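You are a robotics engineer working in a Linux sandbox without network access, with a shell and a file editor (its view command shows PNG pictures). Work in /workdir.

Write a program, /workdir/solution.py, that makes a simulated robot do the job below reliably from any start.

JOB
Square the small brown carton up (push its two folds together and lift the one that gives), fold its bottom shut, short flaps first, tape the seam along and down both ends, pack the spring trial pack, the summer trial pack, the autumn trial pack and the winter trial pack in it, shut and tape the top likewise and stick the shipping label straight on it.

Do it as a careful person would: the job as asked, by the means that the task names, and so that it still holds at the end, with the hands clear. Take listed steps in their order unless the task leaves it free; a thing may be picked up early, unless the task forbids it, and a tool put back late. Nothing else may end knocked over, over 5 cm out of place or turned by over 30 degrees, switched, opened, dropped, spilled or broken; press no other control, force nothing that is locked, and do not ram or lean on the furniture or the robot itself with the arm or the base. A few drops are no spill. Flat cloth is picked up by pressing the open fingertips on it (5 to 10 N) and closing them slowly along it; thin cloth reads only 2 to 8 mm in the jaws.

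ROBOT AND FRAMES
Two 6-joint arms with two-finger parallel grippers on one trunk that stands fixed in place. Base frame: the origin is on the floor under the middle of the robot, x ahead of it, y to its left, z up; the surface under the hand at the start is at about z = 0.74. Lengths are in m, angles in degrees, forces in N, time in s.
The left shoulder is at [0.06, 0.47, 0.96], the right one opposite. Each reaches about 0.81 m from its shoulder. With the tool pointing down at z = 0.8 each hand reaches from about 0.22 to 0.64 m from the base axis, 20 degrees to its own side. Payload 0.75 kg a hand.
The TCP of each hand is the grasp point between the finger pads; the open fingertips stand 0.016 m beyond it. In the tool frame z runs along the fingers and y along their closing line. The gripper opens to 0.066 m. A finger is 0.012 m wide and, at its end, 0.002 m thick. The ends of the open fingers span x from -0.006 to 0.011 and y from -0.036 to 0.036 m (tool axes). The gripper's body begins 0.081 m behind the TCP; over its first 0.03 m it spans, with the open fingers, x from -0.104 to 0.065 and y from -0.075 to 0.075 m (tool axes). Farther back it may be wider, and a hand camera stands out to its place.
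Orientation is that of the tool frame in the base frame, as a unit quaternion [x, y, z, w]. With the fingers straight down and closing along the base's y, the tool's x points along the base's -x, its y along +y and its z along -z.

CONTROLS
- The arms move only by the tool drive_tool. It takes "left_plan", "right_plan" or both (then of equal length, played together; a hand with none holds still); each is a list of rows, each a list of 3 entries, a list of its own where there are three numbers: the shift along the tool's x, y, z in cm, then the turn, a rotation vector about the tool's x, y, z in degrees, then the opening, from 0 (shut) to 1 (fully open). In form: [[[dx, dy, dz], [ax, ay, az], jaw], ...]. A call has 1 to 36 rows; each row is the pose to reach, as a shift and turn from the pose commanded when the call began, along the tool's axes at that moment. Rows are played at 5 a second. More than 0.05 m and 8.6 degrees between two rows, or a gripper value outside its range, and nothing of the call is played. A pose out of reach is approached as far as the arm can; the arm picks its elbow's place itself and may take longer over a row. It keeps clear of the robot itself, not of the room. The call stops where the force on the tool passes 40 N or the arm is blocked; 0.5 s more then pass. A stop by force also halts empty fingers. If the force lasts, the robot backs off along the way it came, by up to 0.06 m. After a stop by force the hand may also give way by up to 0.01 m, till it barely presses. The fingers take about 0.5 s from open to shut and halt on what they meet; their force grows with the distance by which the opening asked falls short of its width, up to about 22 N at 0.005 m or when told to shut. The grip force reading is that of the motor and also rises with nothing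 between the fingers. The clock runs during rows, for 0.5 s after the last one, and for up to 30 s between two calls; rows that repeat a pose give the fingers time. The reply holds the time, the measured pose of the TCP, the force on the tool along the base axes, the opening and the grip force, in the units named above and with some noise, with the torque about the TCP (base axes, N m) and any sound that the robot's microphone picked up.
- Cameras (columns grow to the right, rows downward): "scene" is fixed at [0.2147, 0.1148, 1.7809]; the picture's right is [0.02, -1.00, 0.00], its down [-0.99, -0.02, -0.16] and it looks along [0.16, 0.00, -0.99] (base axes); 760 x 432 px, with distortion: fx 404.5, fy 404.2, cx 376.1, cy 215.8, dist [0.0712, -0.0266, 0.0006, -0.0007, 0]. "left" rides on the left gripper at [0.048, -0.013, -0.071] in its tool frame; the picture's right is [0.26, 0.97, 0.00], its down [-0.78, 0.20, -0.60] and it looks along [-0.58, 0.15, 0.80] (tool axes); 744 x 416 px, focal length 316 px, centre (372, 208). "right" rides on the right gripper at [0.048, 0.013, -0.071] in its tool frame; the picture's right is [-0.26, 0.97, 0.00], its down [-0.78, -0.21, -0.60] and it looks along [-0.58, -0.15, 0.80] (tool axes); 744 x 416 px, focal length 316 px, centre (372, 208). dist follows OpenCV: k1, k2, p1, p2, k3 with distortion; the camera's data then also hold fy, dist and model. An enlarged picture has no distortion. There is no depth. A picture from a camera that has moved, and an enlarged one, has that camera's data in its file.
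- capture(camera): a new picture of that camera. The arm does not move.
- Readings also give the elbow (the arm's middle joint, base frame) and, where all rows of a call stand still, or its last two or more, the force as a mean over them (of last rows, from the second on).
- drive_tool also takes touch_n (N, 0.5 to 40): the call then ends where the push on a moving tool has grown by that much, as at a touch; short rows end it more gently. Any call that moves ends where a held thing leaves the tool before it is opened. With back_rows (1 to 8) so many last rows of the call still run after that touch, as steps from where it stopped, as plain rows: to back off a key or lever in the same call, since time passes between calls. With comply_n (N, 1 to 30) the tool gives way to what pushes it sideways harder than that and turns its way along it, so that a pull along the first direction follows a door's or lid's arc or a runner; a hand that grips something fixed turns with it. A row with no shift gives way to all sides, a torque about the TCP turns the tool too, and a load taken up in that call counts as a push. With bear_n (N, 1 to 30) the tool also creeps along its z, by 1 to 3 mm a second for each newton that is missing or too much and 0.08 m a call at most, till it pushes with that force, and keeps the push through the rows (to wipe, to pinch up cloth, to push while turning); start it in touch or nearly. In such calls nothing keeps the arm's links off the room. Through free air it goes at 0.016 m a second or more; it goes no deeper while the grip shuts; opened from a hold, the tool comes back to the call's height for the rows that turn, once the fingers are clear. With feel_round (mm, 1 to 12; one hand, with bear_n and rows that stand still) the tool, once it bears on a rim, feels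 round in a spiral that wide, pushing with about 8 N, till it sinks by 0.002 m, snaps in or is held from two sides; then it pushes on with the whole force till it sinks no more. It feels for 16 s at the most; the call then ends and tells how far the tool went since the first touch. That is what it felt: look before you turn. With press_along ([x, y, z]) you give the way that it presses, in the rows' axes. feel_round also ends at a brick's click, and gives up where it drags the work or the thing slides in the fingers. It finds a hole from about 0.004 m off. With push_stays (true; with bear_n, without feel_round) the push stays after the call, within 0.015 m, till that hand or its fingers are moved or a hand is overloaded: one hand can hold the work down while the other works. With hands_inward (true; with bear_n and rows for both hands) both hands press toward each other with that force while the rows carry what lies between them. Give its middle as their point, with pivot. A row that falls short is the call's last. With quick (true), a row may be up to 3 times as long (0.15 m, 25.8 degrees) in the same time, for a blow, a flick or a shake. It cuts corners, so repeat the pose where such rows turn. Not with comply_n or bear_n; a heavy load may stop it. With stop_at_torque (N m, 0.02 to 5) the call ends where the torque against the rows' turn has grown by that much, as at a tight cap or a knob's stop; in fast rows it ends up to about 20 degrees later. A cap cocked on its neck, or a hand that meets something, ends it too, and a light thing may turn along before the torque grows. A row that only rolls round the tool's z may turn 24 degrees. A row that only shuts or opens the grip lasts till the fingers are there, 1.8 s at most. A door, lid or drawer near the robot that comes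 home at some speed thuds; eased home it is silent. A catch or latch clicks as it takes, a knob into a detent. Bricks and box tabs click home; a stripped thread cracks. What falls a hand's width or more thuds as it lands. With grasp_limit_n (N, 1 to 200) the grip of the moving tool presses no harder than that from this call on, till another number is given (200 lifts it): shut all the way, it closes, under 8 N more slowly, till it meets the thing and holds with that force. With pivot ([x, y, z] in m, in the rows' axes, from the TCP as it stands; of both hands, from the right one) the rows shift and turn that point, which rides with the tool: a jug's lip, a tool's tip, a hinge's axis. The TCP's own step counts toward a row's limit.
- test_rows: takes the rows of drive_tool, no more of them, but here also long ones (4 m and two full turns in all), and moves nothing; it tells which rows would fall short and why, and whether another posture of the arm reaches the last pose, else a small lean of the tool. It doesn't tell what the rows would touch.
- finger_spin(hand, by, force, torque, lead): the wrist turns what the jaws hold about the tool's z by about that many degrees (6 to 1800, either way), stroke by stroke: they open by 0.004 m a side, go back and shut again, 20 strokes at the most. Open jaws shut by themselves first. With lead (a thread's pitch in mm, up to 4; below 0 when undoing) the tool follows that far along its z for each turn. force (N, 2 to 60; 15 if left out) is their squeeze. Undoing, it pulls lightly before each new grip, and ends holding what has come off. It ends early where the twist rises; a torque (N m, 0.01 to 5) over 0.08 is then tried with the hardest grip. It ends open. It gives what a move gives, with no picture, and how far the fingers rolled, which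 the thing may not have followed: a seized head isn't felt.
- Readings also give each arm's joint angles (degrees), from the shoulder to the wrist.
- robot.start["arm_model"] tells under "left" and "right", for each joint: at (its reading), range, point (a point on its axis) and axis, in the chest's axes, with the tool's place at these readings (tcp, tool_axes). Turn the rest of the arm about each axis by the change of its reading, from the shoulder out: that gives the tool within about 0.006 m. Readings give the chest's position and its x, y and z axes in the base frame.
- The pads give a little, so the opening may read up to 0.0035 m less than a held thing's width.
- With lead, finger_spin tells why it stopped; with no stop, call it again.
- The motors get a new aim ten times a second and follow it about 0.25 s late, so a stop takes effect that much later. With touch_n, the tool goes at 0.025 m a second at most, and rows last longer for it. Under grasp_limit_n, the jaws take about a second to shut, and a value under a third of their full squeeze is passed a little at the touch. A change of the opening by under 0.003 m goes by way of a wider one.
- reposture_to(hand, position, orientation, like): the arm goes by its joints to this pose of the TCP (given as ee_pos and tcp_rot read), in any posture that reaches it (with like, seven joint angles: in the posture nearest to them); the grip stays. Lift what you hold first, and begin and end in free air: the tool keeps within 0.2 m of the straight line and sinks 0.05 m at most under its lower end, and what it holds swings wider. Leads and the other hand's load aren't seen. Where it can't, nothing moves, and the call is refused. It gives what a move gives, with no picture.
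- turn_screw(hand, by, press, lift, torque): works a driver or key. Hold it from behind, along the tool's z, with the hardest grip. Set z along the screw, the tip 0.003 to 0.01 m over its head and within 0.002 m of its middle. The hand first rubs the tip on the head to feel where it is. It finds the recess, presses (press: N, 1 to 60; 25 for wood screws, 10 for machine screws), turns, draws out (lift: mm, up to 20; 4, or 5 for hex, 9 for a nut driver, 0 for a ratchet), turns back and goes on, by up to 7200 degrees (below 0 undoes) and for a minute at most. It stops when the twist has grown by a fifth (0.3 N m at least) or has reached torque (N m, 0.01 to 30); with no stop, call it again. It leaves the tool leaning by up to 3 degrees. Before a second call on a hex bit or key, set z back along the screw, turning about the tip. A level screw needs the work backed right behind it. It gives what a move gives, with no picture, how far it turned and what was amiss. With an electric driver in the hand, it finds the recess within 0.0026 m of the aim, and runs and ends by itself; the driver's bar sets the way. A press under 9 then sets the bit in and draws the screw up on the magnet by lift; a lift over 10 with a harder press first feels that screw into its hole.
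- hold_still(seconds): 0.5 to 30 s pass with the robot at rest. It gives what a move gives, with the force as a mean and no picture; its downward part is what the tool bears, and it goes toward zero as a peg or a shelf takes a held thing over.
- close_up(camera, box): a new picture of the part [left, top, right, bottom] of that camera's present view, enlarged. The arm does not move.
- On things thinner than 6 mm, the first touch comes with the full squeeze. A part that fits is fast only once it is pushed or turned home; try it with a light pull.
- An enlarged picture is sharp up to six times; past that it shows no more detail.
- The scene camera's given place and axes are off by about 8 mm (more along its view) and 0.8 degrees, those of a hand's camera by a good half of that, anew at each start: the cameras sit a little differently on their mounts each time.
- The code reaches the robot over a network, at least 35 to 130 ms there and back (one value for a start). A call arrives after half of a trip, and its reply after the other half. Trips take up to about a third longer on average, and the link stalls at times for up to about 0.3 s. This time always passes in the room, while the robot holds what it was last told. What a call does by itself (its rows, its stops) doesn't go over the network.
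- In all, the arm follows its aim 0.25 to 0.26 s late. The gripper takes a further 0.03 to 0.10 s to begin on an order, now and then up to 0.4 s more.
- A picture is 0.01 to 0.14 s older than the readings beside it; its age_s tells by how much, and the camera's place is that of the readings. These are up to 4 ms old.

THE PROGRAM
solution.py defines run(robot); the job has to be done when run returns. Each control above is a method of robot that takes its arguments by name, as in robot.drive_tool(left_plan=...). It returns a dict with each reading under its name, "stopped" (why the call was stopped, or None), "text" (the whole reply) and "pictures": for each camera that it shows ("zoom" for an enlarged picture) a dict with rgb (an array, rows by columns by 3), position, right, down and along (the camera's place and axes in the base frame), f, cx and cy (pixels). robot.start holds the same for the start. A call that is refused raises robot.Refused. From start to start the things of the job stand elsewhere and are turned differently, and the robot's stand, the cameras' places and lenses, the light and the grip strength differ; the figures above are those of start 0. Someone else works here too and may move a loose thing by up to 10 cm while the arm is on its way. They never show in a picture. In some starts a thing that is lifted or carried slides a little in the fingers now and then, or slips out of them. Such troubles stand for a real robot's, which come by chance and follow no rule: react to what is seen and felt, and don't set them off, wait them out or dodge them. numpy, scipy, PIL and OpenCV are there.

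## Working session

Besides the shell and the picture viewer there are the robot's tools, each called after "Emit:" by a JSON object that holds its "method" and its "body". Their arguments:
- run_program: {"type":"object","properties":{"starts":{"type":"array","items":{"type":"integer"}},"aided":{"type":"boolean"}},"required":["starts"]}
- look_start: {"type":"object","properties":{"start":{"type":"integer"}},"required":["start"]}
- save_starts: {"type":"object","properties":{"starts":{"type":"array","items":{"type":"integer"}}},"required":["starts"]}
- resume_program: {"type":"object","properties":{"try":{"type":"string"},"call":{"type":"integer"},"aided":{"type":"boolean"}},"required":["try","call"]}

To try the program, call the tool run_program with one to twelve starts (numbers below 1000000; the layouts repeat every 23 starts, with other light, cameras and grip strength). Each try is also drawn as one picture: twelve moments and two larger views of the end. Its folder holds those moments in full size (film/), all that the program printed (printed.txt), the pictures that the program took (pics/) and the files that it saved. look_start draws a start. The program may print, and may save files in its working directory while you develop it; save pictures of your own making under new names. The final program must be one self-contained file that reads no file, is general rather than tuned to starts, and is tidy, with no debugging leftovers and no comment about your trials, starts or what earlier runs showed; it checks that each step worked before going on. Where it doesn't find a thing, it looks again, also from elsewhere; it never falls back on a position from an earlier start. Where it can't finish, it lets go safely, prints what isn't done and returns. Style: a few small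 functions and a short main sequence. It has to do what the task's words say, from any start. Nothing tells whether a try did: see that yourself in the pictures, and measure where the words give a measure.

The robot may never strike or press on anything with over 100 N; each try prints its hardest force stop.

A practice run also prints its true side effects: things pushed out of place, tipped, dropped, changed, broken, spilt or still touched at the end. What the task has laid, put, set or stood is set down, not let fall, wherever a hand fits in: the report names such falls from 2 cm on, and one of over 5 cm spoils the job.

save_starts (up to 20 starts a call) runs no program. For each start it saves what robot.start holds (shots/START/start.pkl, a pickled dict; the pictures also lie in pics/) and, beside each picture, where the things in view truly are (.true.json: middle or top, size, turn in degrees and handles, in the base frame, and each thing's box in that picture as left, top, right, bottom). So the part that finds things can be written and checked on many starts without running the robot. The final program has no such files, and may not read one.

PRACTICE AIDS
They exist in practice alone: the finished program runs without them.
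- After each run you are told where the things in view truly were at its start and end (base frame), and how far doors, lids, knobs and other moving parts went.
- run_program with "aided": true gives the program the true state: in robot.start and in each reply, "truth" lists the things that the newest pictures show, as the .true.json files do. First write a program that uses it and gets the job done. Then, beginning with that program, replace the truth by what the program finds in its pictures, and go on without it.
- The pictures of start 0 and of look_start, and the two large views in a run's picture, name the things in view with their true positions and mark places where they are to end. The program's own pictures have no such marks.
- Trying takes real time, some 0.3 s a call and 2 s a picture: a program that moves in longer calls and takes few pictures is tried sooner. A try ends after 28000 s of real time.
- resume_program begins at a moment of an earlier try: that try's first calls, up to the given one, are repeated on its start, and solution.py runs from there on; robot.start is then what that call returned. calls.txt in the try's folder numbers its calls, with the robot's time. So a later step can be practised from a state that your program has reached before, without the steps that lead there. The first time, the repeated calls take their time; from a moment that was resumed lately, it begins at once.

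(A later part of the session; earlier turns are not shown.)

```bash
cd /workdir; ls; cat src/core.py; cat src/rig.py
```

```text
__pycache__
b.sh
d.sh
l.sh
pics
runs
shots
solution.py
src
start0
tmp
import re

import cv2
import numpy as np
from scipy.optimize import least_squares
from scipy.spatial.transform import Rotation

SIDES = ("left", "right")
TABLE = 0.74
TIP = 0.016                      # fingertips beyond the TCP
JAW = 0.066                      # widest opening
LIMITS = np.array([[-175, 175], [-104, 70], [2, 178], [-175, 175], [-105, 126], [-175, 175]], float)
UPPER, CRANK, FORE, HAND = 0.3059, 11.23, 0.3, 0.2
X, Y, Z = np.eye(3)


class Failed(Exception):
    """A step of the job cannot be done."""


class Stopped(Failed):
    """A move has ended early."""


class Slipped(Failed):
    """What a hand carried has left it."""


# ---------------------------------------------------------------- geometry

def unit(v):
    v = np.asarray(v, float)
    return v / np.linalg.norm(v)


def wrap(a, period=360.0):
    return (a + period / 2) % period - period / 2


def sind(a):
    return np.sin(np.radians(a))


def cosd(a):
    return np.cos(np.radians(a))


def heading(v):
    return float(np.degrees(np.arctan2(v[1], v[0])))


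def shift(*p):
    T = np.eye(4)
    T[:3, 3] = p[0] if len(p) == 1 else p
    return T


def turn(axis, angle, about=(0, 0, 0)):
    T = np.eye(4)
    T[:3, :3] = cv2.Rodrigues(unit(axis) * np.radians(angle))[0]
    T[:3, 3] = np.asarray(about, float) - T[:3, :3] @ about
    return T


def rotvec(T):
    return Rotation.from_matrix(T[:3, :3]).as_rotvec(degrees=True)


def twist(v):
    """Pose from a shift (m) and a rotation vector (degrees)."""
    T = shift(v[:3])
    T[:3, :3] = cv2.Rodrigues(np.radians(np.asarray(v[3:6], float)))[0]
    return T


def inv(T):
    return np.linalg.inv(T)


def apply(T, points):
    return np.asarray(points, float) @ T[:3, :3].T + T[:3, 3]


def tool(p, z, x=None, y=None):
    """Pose at p with its z axis along z and its x (or y) axis as near as may be to the one given."""
    z = unit(z)
    y = unit(np.cross(z, x)) if y is None else unit(np.cross(z, np.cross(y, z)))
    T = shift(p)
    T[:3, :3] = np.column_stack([np.cross(y, z), y, z])
    return T


def tip(p, z, x=None, y=None):
    """Like tool, but p is where the fingertips are."""
    return tool(p, z, x, y) @ shift(0, 0, -TIP)


# -------------------------------------------------------------- kinematics

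def mirror(side):
    return 1.0 if side == "right" else -1.0


def shoulder(side):
    return np.array([0.06, -0.47 * mirror(side), 0.96])


def links(side, q):
    """Frames of the elbow, the wrist and the TCP for joint angles q."""
    s = mirror(side)
    elbow = shift(shoulder(side)) @ turn(Z, s * q[0]) @ turn(Y, q[1]) @ shift(UPPER * sind(CRANK), 0, UPPER * cosd(CRANK))
    wrist = elbow @ turn(Y, q[2] - 90) @ shift(FORE, 0, 0) @ turn(X, s * q[3]) @ turn(Y, q[4])
    return elbow, wrist, wrist @ turn(X, s * q[5]) @ shift(HAND, 0, 0) @ turn(Y, 90)


def joints(side, T, near):
    """Joint angles for the pose T that continue from the angles near; None if it is too far away."""
    s = mirror(side)
    w = T[:3, 3] - HAND * T[:3, 2] - shoulder(side)
    d = np.linalg.norm(w)
    if not 0.05 < d < UPPER + FORE - 0.002:
        return None
    yaw = heading(w)
    lean = heading([w[2], np.hypot(w[0], w[1])]) - np.degrees(np.arccos((UPPER**2 + d * d - FORE**2) / (2 * UPPER * d)))
    pitch = lean + 90 - np.degrees(np.arccos((UPPER**2 + FORE**2 - d * d) / (2 * UPPER * FORE)))
    M = turn(Y, -pitch) @ turn(Z, -yaw) @ T @ turn(Y, -90)
    a, b, c = heading([-M[2, 0], M[1, 0]]), np.degrees(np.arccos(np.clip(M[0, 0], -1, 1))), heading([M[0, 2], M[0, 1]])
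    options = [np.array([s * yaw, lean - CRANK, pitch + 90 - lean + CRANK,
                         near[3] + wrap(s * a + k - near[3]), -b if k else b, near[5] + wrap(s * c + k - near[5])])
               for k in (0, 180)]
    return min(options, key=lambda q: np.abs(q - near).sum())


def posture(side, T, flipped=False):
    """Joint angles for the pose T with the wrist bent the usual way, or the other way."""
    q = joints(side, T, np.zeros(6))
    if q is not None and (q[4] < 0) != flipped:
        q[3:] = wrap(q[3] + 180), -q[4], wrap(q[5] + 180)
    return q


def margin(q):
    """Degrees to the nearest joint limit."""
    return -99.0 if q is None else float(min((q - LIMITS[:, 0]).min(), (LIMITS[:, 1] - q).min()))


def between(A, B, step, angle, extra=0.0, count=None):
    """Poses from A (left out) to B: a straight line, the fingers swinging the shortest way while they roll."""
    axis = np.cross(A[:3, 2], B[:3, 2])
    swing = heading([A[:3, 2] @ B[:3, 2], np.linalg.norm(axis)])
    axis = axis if swing > 1e-6 else X
    roll = heading((turn(axis, swing) @ A)[:3, :3].T @ B[:3, 0]) + extra
    n = count or int(max(1, np.ceil(np.linalg.norm(B[:3, 3] - A[:3, 3]) / step), np.ceil(np.hypot(swing, roll) / angle)))
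    poses = []
    for t in np.arange(1, n + 1) / n:
        T = turn(axis, swing * t) @ A @ turn(Z, roll * t)
        T[:3, 3] = A[:3, 3] + t * (B[:3, 3] - A[:3, 3])
        poses.append(T)
    return poses


def follow(side, poses, q):
    """The least margin to the joint limits along the poses, and the joint angles at their end."""
    worst = 99.0
    for T in poses:
        p = joints(side, T, q)
        worst = min(worst, margin(p))
        q = q if p is None else p
    return worst, q


# ------------------------------------------------------------------ motion

class Rig:
    """The robot, moved by poses in the base frame."""
    load = None

    def __init__(self, robot):
        self.robot = robot
        self.last = robot.start
        self.load = None
        self.aim = {s: self.pose(s) for s in SIDES}
        self.jaw = {s: float(np.clip(round(self.width(s) / JAW, 1), 0, 1)) for s in SIDES}

    def pose(self, side):
        T = shift(self.last[side + "_ee_pos"])
        T[:3, :3] = Rotation.from_quat(self.last[side + "_tcp_rot"]).as_matrix()
        return T

    def angles(self, side):
        return np.delete(np.array(self.last[side + "_joint angles"], float), 2)

    def width(self, side):
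        return self.last[side + "_gripper_width"]

    def force(self, side):
        return np.array(self.last[side + "_ft_force"])

    def legs(self, side, ways, step, angle):
        """Rows (pose, opening) for each of the ways; a way is a pose, an opening, both, or None to wait."""
        A, jaw, q, legs = self.aim[side], self.jaw[side], self.angles(side), []
        for way in ways:
            B, jaw = way if isinstance(way, tuple) else (A, jaw) if way is None else (A, way) if np.isscalar(way) else (way, jaw)
            tries = []
            for extra in (0, 360, -360):
                poses = between(A, B, step, angle, extra)
                tries.append((*follow(side, poses, q), extra, len(poses)))
                if abs(tries[-1][1][5]) < 178:
                    break
            worst, q, extra, n = max(tries, key=lambda t: t[0])
            if worst < 0:
                self.warn(side, worst, B, q)
            legs.append((A, B, extra, n, jaw))
            A = B
        return legs

    def warn(self, *a):
        pass

    def move(self, left=None, right=None, step=0.03, angle=7.0, **options):
        """Take one or both hands through their ways, in step with each other. Returns False if stopped early."""
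        plans = {s: w if isinstance(w, list) else [w] for s, w in zip(SIDES, (left, right)) if w is not None}
        count = max(len(w) for w in plans.values())
        legs = {s: self.legs(s, w + [None] * (count - len(w)), step, angle) for s, w in plans.items()}
        rows = {s: [] for s in plans}
        for k in range(count):
            n = max(legs[s][k][3] for s in plans)
            for s in plans:
                A, B, extra, _, jaw = legs[s][k]
                rows[s] += [(T, jaw) for T in between(A, B, step, angle, extra, n)]
        total = len(next(iter(rows.values())))
        size = int(np.ceil(total / np.ceil(total / 36)))
        return all(self.play({s: r[k:k + size] for s, r in rows.items()}, options) for k in range(0, total, size))

    def go(self, side, *ways, **options):
        return self.move(**{side: list(ways)}, **options)

    def fly(self, left=None, right=None, jaw=None, flipped=False, rate=8.0):
        """Go through free air to these poses, turning all joints evenly."""
        paths = {}
        for s, T in zip(SIDES, (left, right)):
            if T is not None:
                p, q = joints(s, self.aim[s], self.angles(s)), posture(s, T, flipped)
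                if margin(q) < 0:
                    raise Failed("a pose is out of reach")
                paths[s] = (self.angles(s) if p is None else p, q, T)
        count = int(1 + max(np.abs(q - p).max() / rate for p, q, _ in paths.values()))
        self.move(**{s: [(T, self.jaw[s] if jaw is None else jaw)
                         for T in [links(s, p + (q - p) * k / count)[2] for k in range(1, count)] + [T]]
                     for s, (p, q, T) in paths.items()}, step=0.045, angle=8.3)

    def play(self, rows, options):
        plans = {}
        for s, r in rows.items():
            steps = [(inv(self.aim[s]) @ T, jaw) for T, jaw in r]
            plans[s + "_plan"] = [[(100 * D[:3, 3]).tolist(), rotvec(D).tolist(), float(jaw)] for D, jaw in steps]
        self.last = self.robot.drive_tool(**plans, **options)
        text, why = self.last["text"], self.last["stopped"]
        stopped, before = "out of reach" in text or why, dict(self.aim)
        for s, r in rows.items():
            self.aim[s], self.jaw[s] = self.reached(s, r) if stopped else r[-1]
        if stopped and "row's line" not in text:
            self.aim.update({s: self.pose(s) for s in (SIDES if why else rows)})
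        if why and "held thing left" in why:
            if self.load:
                raise Slipped(self.load + " has slipped out of the fingers")
            done = int(re.search(r"row (\d+)", why).group(1))
            return self.move(**{s: rows[s][done - 1:] or rows[s][-1:] if s in rows else before[s] for s in SIDES}, **options)
        if stopped and not options.get("touch_n"):
            raise Stopped(why or "a pose is out of reach")
        return not stopped

    def reached(self, side, rows):
        """The point of the rows' path nearest to where the tool stopped."""
        now, A, near = self.pose(side), self.aim[side], []
        for B, jaw in rows:
            near += [(T, jaw) for T in [A] + between(A, B, 0.001, 0.5)]
            A = B
        return min(near, key=lambda r: np.linalg.norm(r[0][:3, 3] - now[:3, 3]) + 0.002 * np.linalg.norm(rotvec(inv(r[0]) @ now)))

    def look(self, camera):
        return self.robot.capture(camera=camera)["pictures"][camera]

    def repose(self, side, T, q):
        """Go to a pose by the joints, ending in the posture nearest to the joint angles q."""
        self.last = self.robot.reposture_to(hand=side, position=T[:3, 3].tolist(), like=np.insert(q, 2, 0).tolist(),
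                                            orientation=Rotation.from_matrix(T[:3, :3]).as_quat().tolist())
        self.aim[side] = T
```

```bash
cd /workdir; cat src/job.py; cat src/dev.py; cat b.sh d.sh l.sh
```

```text
# ------------------------------------------------------------------ carton

LENGTH, WIDTH, HEIGHT, FLAP, BOARD = 0.22, 0.15, 0.101, 0.075, 0.0035
PARK = {"left": (0.30, 0.40, 1.05), "right": (0.30, -0.40, 1.05)}


def place(x, y, yaw=0.0, z=TABLE):
    return shift(x, y, z) @ turn(Z, yaw)


def finger(p, toward, lean, roll=0.0):
    """Fingertips at p, pointing down and leaning toward a heading; at no roll the hand's camera is underneath."""
    return shift(p) @ turn(Z, toward) @ turn(Y, 180 - lean) @ turn(Z, roll) @ shift(0, 0, -TIP)


def lifted(T, height):
    return shift(0, 0, height) @ T


def feel(rig, side, way, force=6):
    """Move until something is touched; False if nothing is."""
    return not rig.go(side, shift(way) @ rig.aim[side], step=0.004, touch_n=force)


def park(rig, *sides):
    rig.fly(**{s: finger(PARK[s], 0, 10) for s in sides or SIDES}, jaw=1.0)


def drag_flat(rig, C, goal):
    """Press on the flat carton with both hands and slide it toward the goal, turning it by 50 degrees at most."""
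    by = np.clip(wrap(heading(goal[:3, 0]) - heading(C[:3, 0])), -50, 50)
    a, b = apply(C, [0.075, 0, 0.012]), apply(goal, [0.075, 0, 0.012])

    def at(side, t, z):
        toward = 90 * mirror(side) + by * (t - 0.5)
        return finger(a + t * (b - a) + [-0.1 * cosd(toward), -0.1 * sind(toward), z], 50 * mirror(side), 25)

    rig.move(**{s: [(at(s, 0, 0.12), 0.0), at(s, 0, 0.02)] for s in SIDES})
    depth = {}
    for s in SIDES:
        if not feel(rig, s, -0.045 * Z):
            raise Failed("the flat carton is not under the fingers")
        depth[s] = rig.aim[s][2, 3] - at(s, 0, 0)[2, 3] - 0.002
    rig.move(**{s: [at(s, t, depth[s]) for t in np.linspace(0, 1, 7)] + [None] for s in SIDES}, step=0.012)
    rig.move(**{s: at(s, 1, 0.1) for s in SIDES})


def fold_hands(C):
    """Poses of the hand that blocks the left fold (with its outer finger) and of the one that lifts the right fold."""
    def block(u, z, jaw=1.0):
        return C @ finger([u, 0, z], 0, 30, -90) @ shift(0, -jaw * JAW / 2, 0), jaw

    def push(u, z, lean=10):
        return C @ finger([u, 0, z], 180, lean, 90), 0.0

    return block, push


def settle(rig, side, T, tolerance=0.002):
    """Bring the measured pose to T by aiming off; returns the offset of the aim, to be kept for moves nearby."""
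    for _ in range(4):
        error = T[:3, 3] - rig.pose(side)[:3, 3]
        twisted = rotvec(T @ inv(rig.pose(side)))
        if np.linalg.norm(error) < tolerance and np.linalg.norm(twisted) < 2.5:
            break
        A = twist([0, 0, 0, *(0.7 * twisted)]) @ rig.aim[side]
        A[:3, 3] = rig.aim[side][:3, 3] + 0.9 * error
        rig.go(side, A)


def strain(side, T):
    """How hard a pose is for the arm: zero in the middle of its range, 100 or more out of reach."""
    q = joints(side, T, np.array([0, 0, 90, 0, 60, 0.0]))
    return 100.0 if margin(q) < 0 else max(0, 45 - q[2]) + max(0, 25 - margin(q)) + max(0, 20 - abs(q[4])) + 0.03 * abs(q[5])


# ------------------------------------------------------------------- packs

PACK = np.array([0.052, 0.09, 0.04])


def outline(P, size, n=5):
    """Points all over the footprint of a thing."""
    grid = np.linspace(-0.5, 0.5, n)
    return apply(P, [[a * size[0], b * size[1], 0] for a in grid for b in grid])


def gap(P, size, points):
    """Least distance on the table from the points to the footprint of a thing."""
    return np.linalg.norm(np.maximum(np.abs(apply(inv(P), points)[:, :2]) - np.array(size[:2]) / 2, 0), axis=1).min()


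def pack_grip(P):
    """The easiest pose of the left hand, relative to the pack, that takes it across its width."""
    grips = [(abs(lean) * 0.4 + abs(tilt) * 1.2, shift(0, 0, 0.03) @ turn(Z, way) @ turn(X, tilt) @ turn(Y, 180 - lean))
             for way in (90, -90) for lean in range(-30, 41, 10) for tilt in (0, -7, 7, -14, 14)]
    return min(grips, key=lambda g: g[0] + strain("left", P @ g[1]) + strain("left", lifted(P @ g[1], 0.06)))[1]


def take_pack(rig, P):
    grip = pack_grip(P)
    rig.go("left", (lifted(P @ grip, 0.10), 1.0), lifted(P @ grip, 0.04))
    settle(rig, "left", lifted(P @ grip, 0.04))
    rig.go("left", lifted(rig.aim["left"], -0.04), step=0.012)
    rig.go("left", 0.0)
    if not 0.044 < rig.width("left") < 0.058:
        return None
    rig.go("left", lifted(rig.aim["left"], 0.09), step=0.02)
    return grip


def set_pack(rig, T):
    rig.go("left", lifted(T, 0.09), lifted(T, 0.02))
    settle(rig, "left", lifted(T, 0.02), 0.004)
    feel(rig, "left", -0.035 * Z)
    rig.go("left", 1.0)
    rig.go("left", lifted(rig.aim["left"], 0.09), step=0.02)


def free_spot(others, grip):
    """A place on the left of the table with room for the fingers, clear of the other things."""
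    points = np.vstack([outline(P, size) for P, size in others])
    spots = [place(x, y, yaw) for x in np.arange(0.27, 0.62, 0.02) for y in np.arange(0.23, 0.46, 0.02) for yaw in range(-180, 180, 30)]
    room = [min(gap(P, PACK + [0.03, 0, 0], points), 0.49 - outline(P, PACK, 2)[:, 1].max(), outline(P, PACK, 2)[:, 1].min() - 0.17, 0.035) for P in spots]
    best = np.argsort(room)[::-1][:150]
    return spots[max(best, key=lambda k: 1000 * room[k] - strain("left", spots[k] @ grip))]


def stand_up(rig, B, goal, see=lambda *a: 0):
    foot = goal[2, 3] - TABLE
    """Take the lying tube B by its two near short flaps and stand it on its far end at goal; both are at its middle."""
    def both(*ways, **options):
        rig.move(**{s: [(T @ finger([mirror(s) * 0.11, -0.092, 0.012], 90 + 12 * mirror(s), 62) @ shift(0, 0, -back), jaw) for T, back, jaw in ways]
                    for s in SIDES}, **options)

    rig.fly(**{s: lifted(B, 0.10) @ finger([mirror(s) * 0.125, -0.092, 0.012], 90 + 12 * mirror(s), 62) @ shift(0, 0, -0.07) for s in SIDES}, jaw=1.0)
    both((lifted(B, 0.01), 0.045, 1.0))
    see('near')
    both((lifted(B, 0.005), 0, 1.0), step=0.012)
    rig.move(0.0, 0.0)
    see('gripped')
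    high = [shift(0, 0, TABLE + 0.03 + foot * sind(a) + 0.075 * cosd(a) - T[2, 3]) @ T @ turn(X, -a) for T, a in zip(between(B, goal, 1, 1, count=6), range(15, 91, 15))]
    both((shift(0, 0, TABLE + 0.115 - B[2, 3]) @ B, 0, 0.0), *[(T, 0, 0.0) for T in high], step=0.015, angle=5)
    see('turned')
    both((lifted(goal, 0.003) @ turn(X, -90), 0, 0.0), step=0.008)
    see('down')
    rig.move(1.0, 1.0)
    both((lifted(goal, 0.07) @ turn(X, -90), 0.03, 1.0), step=0.015)


# ================= development only
import pickle, time, os, sys, json
np.set_printoptions(precision=4, suppress=True, linewidth=200)
LOG=open('log.txt','a') if os.path.basename(os.path.dirname(os.getcwd()))=='runs' else sys.stdout
def log(*a):
    print(*a,file=LOG); LOG.flush()
class Spy:
    def __init__(s,robot):
        s.g=None; s.r=robot; s.start=robot.start; s.Refused=robot.Refused; s.n=0; s.truth={}; s.note(robot.start); s.hist=[]
    def note(s,r):
        if 'truth' in r:
            s.now={t['name'].replace('small brown carton','C').strip():t for t in r['truth']}
            s.truth.update(s.now)
    def __getattr__(s,name):
        f=getattr(s.r,name)
        def call(**kw):
            if s.g is not None and s.n: snap(s.g,str(s.n))
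            r=f(**kw); s.n+=1; s.note(r)
            s.hist.append((s.n,name,kw,{k:v for k,v in r.items() if k!='pictures'}))
            lines=[l for l in r['text'].split('\n') if not l.strip().startswith(('clock','left_','right_','chest','left j','right j','stops so far')) and l.strip() and 'times; it has' not in l]
            if (r.get('stopped') and 'as much as was asked' not in r['stopped']) or (not r.get('stopped') and lines and name not in('capture','close_up')): log('  #%d %s:'%(s.n,name),str(r.get('stopped') or '')[:90],'|',' / '.join(l[:200] for l in lines if l not in str(r.get('stopped')) and str(r.get('stopped')) not in l))
            return r
        return call
Rig.warn=lambda s,side,worst,B,q: log('  LIMIT',side,round(worst,1),B[:3,3],q.round(0))
def show(g,h,tag=''):
    P=g.pose(h); A=g.aim[h]
    log(tag,h[0],'#%d t%.0f'%(g.robot.n,g.last['clock']),'p',P[:3,3],'e',((P-A)[:3,3]*1000).round(0),rotvec(P@inv(A)).round(1),'F',g.force(h),'M',g.last[h+'_moment'],'w',g.width(h),'q',g.angles(h).round(0))
def st(g,tag='',cap=False):
    if cap: g.look('scene')
    t=g.robot.now
    s=' '.join(''.join(w[0] for w in k.split()[1:])+'=%.1f'%v['now'] for k,v in sorted(t.items()) if 'now' in v)
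    c=t.get('C')
    log(tag,'#%d'%g.robot.n,s,'|',(c['centre'],c['yaw'],c['tilt']) if c else None,'| F',g.force('left'),g.force('right'))
def project(pic,P):
    d=np.array(P,float)-pic['position']
    x=d@pic['right']/(d@pic['along']); y=d@pic['down']/(d@pic['along'])
    if 'dist' in pic:
        k1,k2,p1,p2,k3=pic['dist']; r2=x*x+y*y; s=1+k1*r2+k2*r2*r2+k3*r2**3
        x,y=x*s+2*p1*x*y+p2*(r2+2*x*x),y*s+p1*(r2+2*y*y)+2*p2*x*y
    return np.stack([pic['cx']+pic['f']*x,pic['cy']+pic.get('fy',pic['f'])*y],-1)
def peek(g,P,half=130,cam='scene'):
    pic=g.scene0 if cam=='scene' else g.look(cam)
    u,v=project(pic,P); H,W=pic['rgb'].shape[:2]
    hw=half*(pic['f']/450 if cam=='scene' else 1); hh=hw*H/W
    u=np.clip(u,hw,W-hw); v=np.clip(v,hh,H-hh)
    return g.robot.close_up(camera=cam,box=[int(u-hw),int(v-hh),int(u+hw),int(v+hh)])
def snap(g,name,**extra):
    os.makedirs('ck',exist_ok=True)
    d={k:v for k,v in g.__dict__.items() if k not in('robot','scene0')}
    d['last']={k:v for k,v in d['last'].items() if k!='pictures'}
    pickle.dump((d,extra,g.robot.n,g.robot.truth,{k:(v if k!='rgb' else np.zeros(v.shape[:2]+(0,))) for k,v in g.scene0.items()}),open('ck/%s.pkl'%name,'wb'))
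def checkpoint(g,name,**extra):
    snap(g,name,**extra); log('CHECKPOINT',name,'call',g.robot.n,'t',g.last['clock'])
def begin(robot,run=None,name=None):
    spy=Spy(robot)
    if run is None:
        g=Rig(spy); g.scene0=robot.start.get('pictures',{}).get('scene') or g.look('scene'); spy.g=g; return g,{}
    import glob
    d,extra,n,truth,scene0=pickle.load(open(glob.glob('/workdir/runs/%s*/ck/%s.pkl'%(run if isinstance(run,str) else '%03d_'%run,name))[0],'rb')); g=Rig.__new__(Rig); g.__dict__.update(d); g.robot=spy; spy.n=n; spy.truth={**truth,**spy.truth}
    g.scene0=scene0; spy.g=g; log('resumed at',n,'clock',g.last['clock'],robot.start.get('clock'))
    return g,extra
def CF(g):
    t=g.robot.truth
    if 'C' in g.robot.now or 'C inside' not in g.robot.now:
        c=t['C']; return shift(c['centre'][0],c['centre'][1],0.74)@turn(Z,c['yaw'])
    c=t['C inside']; return shift(c['top'][0],c['top'][1],0.74)@turn(Z,c['yaw'])@shift(0,0.045,0)
def touch(g,h,d=(0,0,-0.05),n=6):
    return not g.go(h,shift(d)@g.aim[h],step=0.004,touch_n=n)
def watch(side,P,frm,d=0.25):
    """pose from which the hand's camera looks at P from the direction frm"""
    s=mirror(side); al=unit([-0.58,-0.15*s,0.80]); dn=unit([-0.78,-0.21*s,-0.60])
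    cam=tool([0.048,0.013*s,-0.071],al,y=dn); frm=unit(frm)
    return tool(np.array(P)+d*frm,-frm,y=Z)@inv(cam)
def wall(g):
    t=g.robot.now
    for k in('C left wall','C right wall'):
        if k in t: return t[k]['now']
    return 180-t['C back wall']['now']

def variant(options):
    import fcntl
    with open('/workdir/tmp/counter','a+') as f:
        fcntl.flock(f,fcntl.LOCK_EX); f.seek(0); n=len(f.read()); f.write('x')
    v=options[n%len(options)]; log('VARIANT',v,time.strftime('%H:%M:%S')); return v
ROLLER=np.array([0.106,-0.060,0])
def gun_at(p,travel,phi):
    travel=unit(travel); down=-Z
    G=np.eye(4); G[:3,0]=cosd(phi)*down+sind(phi)*travel; G[:3,1]=sind(phi)*down-cosd(phi)*travel; G[:3,2]=np.cross(travel,down)
    G[:3,3]=np.array(p)-G[:3,:3]@ROLLER; return G
NAMES=('spring','summer','autumn','winter')
def TP(g,name):
    t=g.robot.truth[name]; return place(t['centre'][0],t['centre'][1],t['yaw'])
def clear_packs(g):
    for n in NAMES:
        g.look('scene') if n=='spring' else None
        P=TP(g,n+' trial pack'); o=outline(P,PACK,2)
        if o[:,1].min()<0.18 and o[:,0].min()<0.55:
            grip=take_pack(g,P); show(g,'left',n)
            if grip is None: log('MISSED',n); g.go('left',1.0); g.go('left',lifted(g.aim['left'],0.1)); continue
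            S=free_spot([(TP(g,m+' trial pack'),PACK) for m in NAMES if m!=n]+[(TP(g,'label feeder'),[0.12,0.20])],grip)
            set_pack(g,S@grip); g.look('scene'); g.robot.truth[n+' trial pack']={'centre':S[:3,3],'yaw':heading(S[:3,0])}; log(n,'to',S[:2,3],heading(S[:3,0]),g.robot.now.get(n+' trial pack',{}).get('centre'))
def dump(g,*keys):
    for k,v in sorted(g.robot.now.items()):
        if k.startswith(keys or 'C'): log('   ',k,{a:b for a,b in v.items() if a not in('name','box','moves','shut_open','handles','size')})
def stroke(g,side,ways,q=None):
    A=g.aim[side]; q=g.angles(side); w=99
    for B in ways:
        m,q=follow(side,between(A,B,0.02,5),q); w=min(w,m); A=B
    return w,q
def BF(g):
    t=g.robot.now.get('C inside') or g.robot.truth['C inside']
    return place(t['top'][0],t['top'][1],t['yaw'],0.917 if t['top'][2]>0.88 else 0.845)
class Dry:
    """kinematic stand-in for the robot"""
    Refused=Exception
    def __init__(s,aim=None,q=None):
        s.aim=aim or {h:finger(PARK[h],0,10) for h in SIDES}; s.q=q or {h:joints(h,s.aim[h],np.array([0,0,90,0,60,0.])) for h in SIDES}
        s.w={h:0.066 for h in SIDES}; s.t=0; s.verbose=False; s.start=s.reply()
    def reply(s):
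        r={'clock':s.t,'text':'','stopped':None,'pictures':{'scene':{'rgb':np.zeros((432,760,3)),'position':np.array([.2,0,1.8]),'right':-Y,'down':-X,'along':-Z,'f':400,'cx':380,'cy':216}}}
        for h in SIDES:
            r.update({h+'_ee_pos':s.aim[h][:3,3].tolist(),h+'_tcp_rot':Rotation.from_matrix(s.aim[h][:3,:3]).as_quat().tolist(),h+'_joint angles':np.insert(s.q[h],2,0).tolist(),h+'_gripper_width':s.w[h],h+'_ft_force':[0,0,0],h+'_moment':[0,0,0]})
        return r
    def drive_tool(s,**kw):
        out=''
        for h in SIDES:
            rows=kw.get(h+'_plan')
            if not rows: continue
            n=len(rows)
            A=s.aim[h]; worst=99; fast=0; low=99
            for d,a,j in rows:
                T=A@twist([*(np.array(d)/100),*a]); q=joints(h,T,s.q[h]); worst=min(worst,margin(q))
                if q is not None: fast=max(fast,np.abs(q-s.q[h]).max()); s.q[h]=q; low=min(low,q[2])
            s.aim[h]=T; s.w[h]=j*JAW
            out+=' %s m%.0f f%.0f e%.0f %s'%(h[0],worst,fast,low,s.q[h].round(0))
        s.t+=n/5+0.5; print('  dry t%.0f'%s.t,out); return s.reply()
    def reposture_to(s,hand,position,orientation,like):
        T=shift(position); T[:3,:3]=Rotation.from_quat(orientation).as_matrix(); s.aim[hand]=T; s.q[hand]=joints(hand,T,np.delete(like,2)); print('  repose',hand,s.q[hand].round(0)); return s.reply()
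    def capture(s,**k): return s.reply()
    close_up=hold_still=capture
def dry(): return Rig(Dry())
def GF(g):
    t=g.robot.truth['red tape gun']; return place(t['centre'][0],t['centre'][1],t['yaw'],0.769)@shift(0.036,0.008,0)
def hold(beta): return tool([-0.078,-0.024,0],[sind(beta),0,-cosd(beta)],x=X)
def gunlog(g):
    t=g.robot.now.get('red tape gun'); return t and (t['centre'],t['yaw'],t['tilt'],t['handles'])
def gun_true(g):
    t=g.robot.truth['red tape gun']; c=np.array(t['centre']); d=np.array(t['handles'][0])-c
    y=(g.pose('right')@inv(hold(45)))[:3,1]
    A=tool(c,d,y=y); R=tool([-0.036,-0.008,0],[-0.0943,-0.0167,0],y=Y)
    return A@inv(R)
def roller(g,B):
    G=inv(B)@gun_true(g); return 'roller',apply(G,ROLLER),'phi %.0f side %.0f'%(heading([-G[2,0],-G[0,0]]),np.degrees(np.arcsin(G[2,2])))
#!/bin/bash
# build solution.py for an experiment
cd /workdir; rm -f tmp/counter; cat src/core.py src/rig.py src/job.py src/dev.py "$@" > solution.py; python3 -m py_compile solution.py && date
#!/bin/bash
# dry-run: d.sh 'python code'
cd /workdir; cat src/core.py src/rig.py src/job.py src/dev.py tmp/e1.py > tmp/dry.py; echo "$1" >> tmp/dry.py; python3 tmp/dry.py
#!/bin/bash
# logs and montage of the last K runs:  K=1 N=60 M=12 l.sh [pattern] [cols] [width]
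cd /workdir; date; rm -f tmp/a.png; F=""
for R in $(ls -d runs/* | sort -V | tail -${K:-1}); do echo "== $R"; cat $R/log.txt | grep -v 'stops so far: [0-9]*, the hardest at [0-9]* N$' | cut -c1-${W:-220} | tail -${N:-60}
F="$F $(ls $R/pics/*.png 2>/dev/null | grep -v /000_ | grep -E "${1:-zoom}" | tail -${M:-12})"; done
[ -n "$(echo $F)" ] && python3 tmp/mont.py tmp/a.png ${2:-3} ${3:-500} $F; true
```

```bash
cd /workdir; cat tmp/tape.py; echo ------; cat tmp/flaps.py; echo ------; cat tmp/r1.py; echo -----; cat tmp/flaps_old.py
```

```text
EASY=np.array([0,0,90,0,60,0.0])
def pinch(B, side, inset, lean=36, swing=15, depth=0.05):
    s = mirror(side)
    return B @ shift(0, 0, -depth) @ turn(X, swing) @ finger([s * (0.1135 - inset), 0, 0], 90 + 90 * s, lean)
def both(g, f, *ways, **o):
    return g.move(**{s: [f(s, *w) for w in ways] for s in SIDES}, **o)
def carry(g, B, goal, see, lift=0.015):
    f = lambda s, T, inset, up=0: (lifted(pinch(T, s, inset), up), 1.0)
    both(g, f, (B, -0.04, 0.14), (B, -0.025)); see('near')
    both(g, f, (B, 0.013), step=0.008); see('pinched')
    both(g, f, (B, 0.013, lift), *[(T, 0.013, lift) for T in between(B, goal, 1, 10)], (goal, 0.013), step=0.012, angle=5); see('there')
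    both(g, f, (goal, 0.0), (goal, -0.025), step=0.008); both(g, f, (goal, -0.025, 0.13))
def gun_grip(G):
    """The pose and posture that take the gun, turned a little where that keeps the wrist off its limits."""
    options=[]
    for by in range(-20,21,4):
        T=turn(Z,by,apply(G,[-0.078,-0.024,0]))@G@hold(42)
        for near in ([0,0,90,50,-30,130],[0,0,90,130,30,50]):
            q=[joints('right',T,np.array(near,float))]
            for h in (0.04,0.08,0.12): q.append(joints('right',lifted(T,h),q[-1]))
            if q[0][3]>0 and q[0][5]>-10: options.append((min(20,*[min(margin(p),abs(p[4])) for p in q])-0.4*abs(by),by,T,q[2]))
    return max(options,key=lambda o:o[0])[1:]
def take_gun(g,G,see):
    by,T,q=gun_grip(G); log('gun by',by,q.round(0))
    g.go('right',1.0); g.repose('right',lifted(T,0.08),q); settle(g,'right',lifted(T,0.05))
    g.go('right',lifted(g.aim['right'],-0.05),step=0.012); g.go('right',0.0); see('gripped')
    g.go('right',lifted(T,0.06),step=0.01); g.go('right',lifted(T,0.2),step=0.02); see('lifted')
    return T,g.angles('right')
def put_gun(g,T,q,see):
    glide(g,'right',lifted(T,0.2),joints('right',lifted(T,0.2),q),6); g.go('right',lifted(T,0.04),step=0.02); see('low')
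    g.go('right',lifted(T,-0.003),None,step=0.006); see('down'); g.go('right',1.0); g.go('right',lifted(T,0.12),step=0.015); see('put')
    P=finger(PARK['right'],0,10); g.repose('right',P,joints('right',P,EASY))
def astride(B,z,u=-0.07): return B@finger([u,0,z],0,36)
def aside(B,z,u=-0.03): return B@finger([u,0.052,z],-65,50)
def gun_pose(B,H,u,z,phi): return gun_at(apply(B,[u,0,z]),-B[:3,0],phi)@H
TAPE=place(0.38,-0.11,-44,0.917)
def flipway(s,M,t,inset=0.013):
    """M at the middle of the walls; t from 0 to 180"""
    return M@turn(X,-t)@finger([mirror(s)*(0.1135-inset),0,0],90+90*mirror(s),90-50*cosd(t),0)
def bear(g,side,T,depth,jaw):
    """Press down at T, keeping the hand's attitude against its sag."""
    g.go(side,(lifted(T,-depth),jaw),step=0.006)
    A=twist([0,0,0,*(0.8*rotvec(T@inv(g.pose(side))))])@g.aim[side]; A[:3,3]=g.aim[side][:3,3]; g.go(side,A)
class Gun:
    def __init__(s,g,B,H): s.g,s.B,s.H,s.off=g,B,H,np.zeros(3)
    def now(s): return apply(inv(s.B)@s.g.pose('right')@inv(s.H),ROLLER)
    def to(s,u,z,phi,press=(0,0),tries=2,step=0.006):
        free=np.array([press[0]==0,1,press[1]==0])
        for k in range(tries+1):
            if not s.g.go('right',gun_at(apply(s.B,s.off+[u+press[0],0,z+press[1]]),-s.B[:3,0],phi)@s.H,step=step,angle=5): raise Failed('gun stopped')
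            e=([u,0,z]-s.now())*free
            if np.abs(e).max()>0.035: raise Failed('gun caught')
            if np.abs(e).max()<0.004 or k==tries: break
            s.off=np.clip(s.off+0.8*e,-0.025,0.025)
def lay(g,gun,see,**ck):
    B=gun.B
    gun.to(0.145,-0.058,20,step=0.02); see('beside',0)
    gun.to(0.125,-0.058,20,(-0.038,0),0); see('wall',0)
    gun.to(0.125,-0.012,20,(-0.038,0),1); see('up')
    for z in np.arange(-0.002,0.035,0.007):
        gun.to(0.125,z,20,(-0.038,0),0); see('climb',0)
        if gun.now()[0]<0.102: break
    gun.to(0.085,0.0135,10,(0,-0.022),0); see('top')
    gun.to(0.01,0.0135,-8,(0,-0.022),1); see('half')
    checkpoint(g,'half',gun=(gun.B,gun.H,gun.off),**ck)
    g.go('left',astride(B,0.05),step=0.008); see('left off',0)
    g.go('left',(aside(B,0.04),0.0)); settle(g,'left',aside(B,0.015)); A=g.aim['left']; g.go('left',lifted(A,-0.045),step=0.006); see('aside'); show(g,'left')
    gun.to(-0.105,0.0135,-15,(0,-0.022),1); see('end')
    checkpoint(g,'end',gun=(gun.B,gun.H,gun.off),**ck)
    gun.to(-0.108,0.022,-25,tries=0); gun.to(-0.14,0.012,-60); see('corner')
    gun.to(-0.135,-0.008,-60,tries=1)
    gun.to(-0.125,-0.008,-60,(0.035,0),0); see('far wall',0)
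    gun.to(-0.125,-0.058,-60,(0.035,0),1); see('down')
    gun.to(-0.15,-0.055,-60,tries=0); gun.to(-0.16,0.07,-45,tries=0,step=0.015); see('away',0)
    g.go('left',lifted(g.aim['left'],0.1),step=0.01); park(g,'left'); gun.to(-0.1,0.1,-20,tries=0,step=0.02); gun.to(0.17,0.1,0,tries=0,step=0.03); see('taped')
    checkpoint(g,'taped',gun=(gun.B,gun.H,gun.off),**ck)
def glide(g,side,T,q,rate=8.0):
    """Go to the pose T, which has the joint angles q, turning all joints evenly."""
    p=joints(side,g.aim[side],g.angles(side)); n=int(np.ceil(np.abs(q-p).max()/rate))
    return g.go(side,*[links(side,p+(q-p)*k/n)[2] for k in range(1,n)],T,step=0.045,angle=8.3)
------
def flaps(g,Bs,see,far=0):
    def arc(a,r,lift=0.004): return -r*sind(a)+lift*cosd(a), r*cosd(a)+lift*sind(a)
    def astride(u,z,a=0,jaw=1.0): return Bs['right']@shift(0,-0.0768,z)@turn(X,-a)@finger([u,0,0.0003*a],180,48,180),jaw
    def holder(u,z,jaw=1.0): return Bs['left']@finger([-u,0.03-jaw*JAW/2,z],0,55),jaw
    def short(s,a,up=0,out=0):
        du,z=arc(a,0.04)
        return (holder if s=='left' else astride)(0.1118+du+out,z-0.005+up)
    def sweep(s,v,z): m=mirror(s); return Bs[s]@finger([0.03+0.035*m,-m*v,z],90+90*m,35),0.0
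    g.fly(**{s:short(s,0,0.09,0.035)[0] for s in SIDES},jaw=1.0)
    both(g,short,(0,0.01,0.025)); see('ready')
    both(g,short,(0,0.008),(25,0.005),(50,),(75,-0.002),(90,-0.010),step=0.008); see('short')
    g.move([holder(0.07,-0.011,j) for j in (0.8,0.6,0.4,0.2,0,0)]+[holder(0.066,-0.024,0)],[astride(0.073,-0.013,0,j) for j in (0.85,0.7,0.55,0.4,0.25,0.16)]+[astride(0.074,-0.018,0,0.16)],step=0.008); see('aside')
    g.move(None,[astride(0.074,-0.021,32,0.16),astride(0.074,-0.016,53,0.16),0.05],step=0.008,angle=5); see('tucked')
    g.move([holder(0.085,0.02,0),holder(0.10,0.09,0),sweep('left',0.115,0.11),sweep('left',0.115,0.035)],step=0.015); see('behind')
    g.move([sweep('left',0.042,0.032)],step=0.01); see('33')
    g.move([sweep('left',0.018,0.028),sweep('left',0.018,0.01),sweep('left',0.026,-0.02)],[astride(0.074,-0.021,40,0.05),astride(0.074,-0.021,34,0.12),None],step=0.006,angle=5); see('far'); show(g,'left')
    g.move(None,[astride(0.074,-0.005,22,0.16),astride(0.074,0.005,22,0.5),astride(0.14,0.05,20,0.5),astride(0.14,0.06,0,0.5)],step=0.012); see('out')
    g.move(None,[sweep('right',0.11,0.10),sweep('right',0.10,0.035)],step=0.015); see('before')
    g.move(None,[sweep('right',0.02,0.028),sweep('right',0.02,0.01),sweep('right',0.026,-0.02),None,None],step=0.008); see('near'); show(g,'right')
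    g.move(**{s:[sweep(s,0.036,0.01),sweep(s,0.045,0.05),sweep(s,0.045,0.11)] for s in SIDES},step=0.015)
def off(B,*e): return B@shift(*(np.array(e[:3])/1000))@turn(Z,e[3])
------
def run(robot):
    g,x=begin(robot,'028','up'); g.look('scene')
    def see(tag):
        peek(g,[0.35,0.0,0.92],110); st(g,tag)
        if tag in('slid','rolled','tucked'): show(g,'right')
        t=g.robot.now.get('C')
        if t and t['centre'][0]>0.3: raise Failed('slid')
        if wall(g)<65: raise Failed('racked')
        if t and abs(t['tilt']-90)>15: raise Failed('tipped')
    try:
        B=BF(g); log(B[:3,3]); flaps(g,{s:B for s in SIDES},see); park(g); see('done')
    except Failed as e: log('FAILED',e)
-----
def short_arc(a,r=0.055):
    """u (from the middle) and height of a fingertip on the outside of a short flap folded by a"""
    return 0.1118-r*sind(a)+0.005*cosd(a), -0.004+r*cosd(a)+0.002*sind(a)
def long_frame(B,far,a):
    """frame on the hinge of a long flap folded by a: z along the flap"""
    return B@shift(0,far*0.0768,0)@turn(X,far*a)
def flaps(g,B,see):
    def S(s,u,z,lean=12,v=0.0,tilt=0): return B@shift(0,v,z)@turn(X,tilt)@finger([mirror(s)*u,0,0],90+90*mirror(s),lean,90*mirror(s))
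    g.move(**{s:[(S(s,0.14,0.13),0.0),S(s,0.135,0.05)] for s in SIDES}); see('ready')
    g.move(**{s:[S(s,*short_arc(a)) for a in (0,25,50,75,90,102)] for s in SIDES},step=0.008); see('short')
    g.move(S('left',0.055,-0.014,0,-0.005,5),S('right',0.07,-0.010,55),step=0.008,angle=5); see('leaned')
    g.move([(S('left',0.055*(1-k),-0.015,0,-0.008,10),min(1,1.15*k)) for k in np.linspace(0,1,8)[1:]]+[None],None,step=0.008); see('wedge')
    def G(a,u=0.085,r=0.05): return long_frame(B,1,a)@finger([u,0,r],180,78,180)
    g.move(None,[S('right',0.15,0.04,55),(G(0,0.15),0.7)]); see('alone')
    g.move(None,[G(0),0.0],step=0.012); see('gripped')
    g.move(None,[G(a) for a in (15,30,45)],step=0.008,angle=5); see('45')
    checkpoint(g,'45',B=B)
    longs(g,B,see)
def longs(g,B,see):
    def G(far,a,u=0.088,r=0.052): return long_frame(B,far,a)@finger([u,0,r],180,78,180)
    def pin(z): return B@shift(-0.012,0.028,z)@turn(X,-6)@finger([0,0,0],0,22,-90)
    def both(z): return B@finger([-0.03,0,z],0,30)
    g.move([0.3,(shift(0,0.01,0.095)@g.aim['left']@turn(X,10),0.0)],None,step=0.015); see('out')
    g.move([pin(0.08),pin(0.05),pin(0.03),pin(0.003)],[G(1,58),G(1,70),G(1,82),None],step=0.015,angle=5); see('pinned')
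    g.move([None,pin(-0.003),pin(-0.010)],[0.15,G(1,84,0.115),G(1,84,0.15)],step=0.008); see('let go')
    g.move(None,[(G(-1,0,0.15),0.7)]); g.move(None,[G(-1,0),0.0],step=0.012); see('gripped')
    g.move(None,[G(-1,a) for a in (15,30,45)],step=0.008,angle=5); see('45')
    g.move([pin(0.075),(both(0.075),1.0)],[None,G(-1,70)],step=0.012); see('above')
    g.move([both(0.03),both(0.003)],[G(-1,82),None],step=0.008); see('on')
    g.move([None,both(-0.003),both(-0.014)],[0.15,G(-1,84,0.115),G(-1,84,0.15)],step=0.008); see('both')
    g.move(None,[lifted(G(-1,45,0.19),0.05)]); park(g,'right')
    checkpoint(g,'both',B=B)
def run(robot):
    g,x=begin(robot,'030','45')
    def see(tag):
        peek(g,[0.35,0,0.92],100); st(g,tag)
    longs(g,x['B'],see); see('parked')
```

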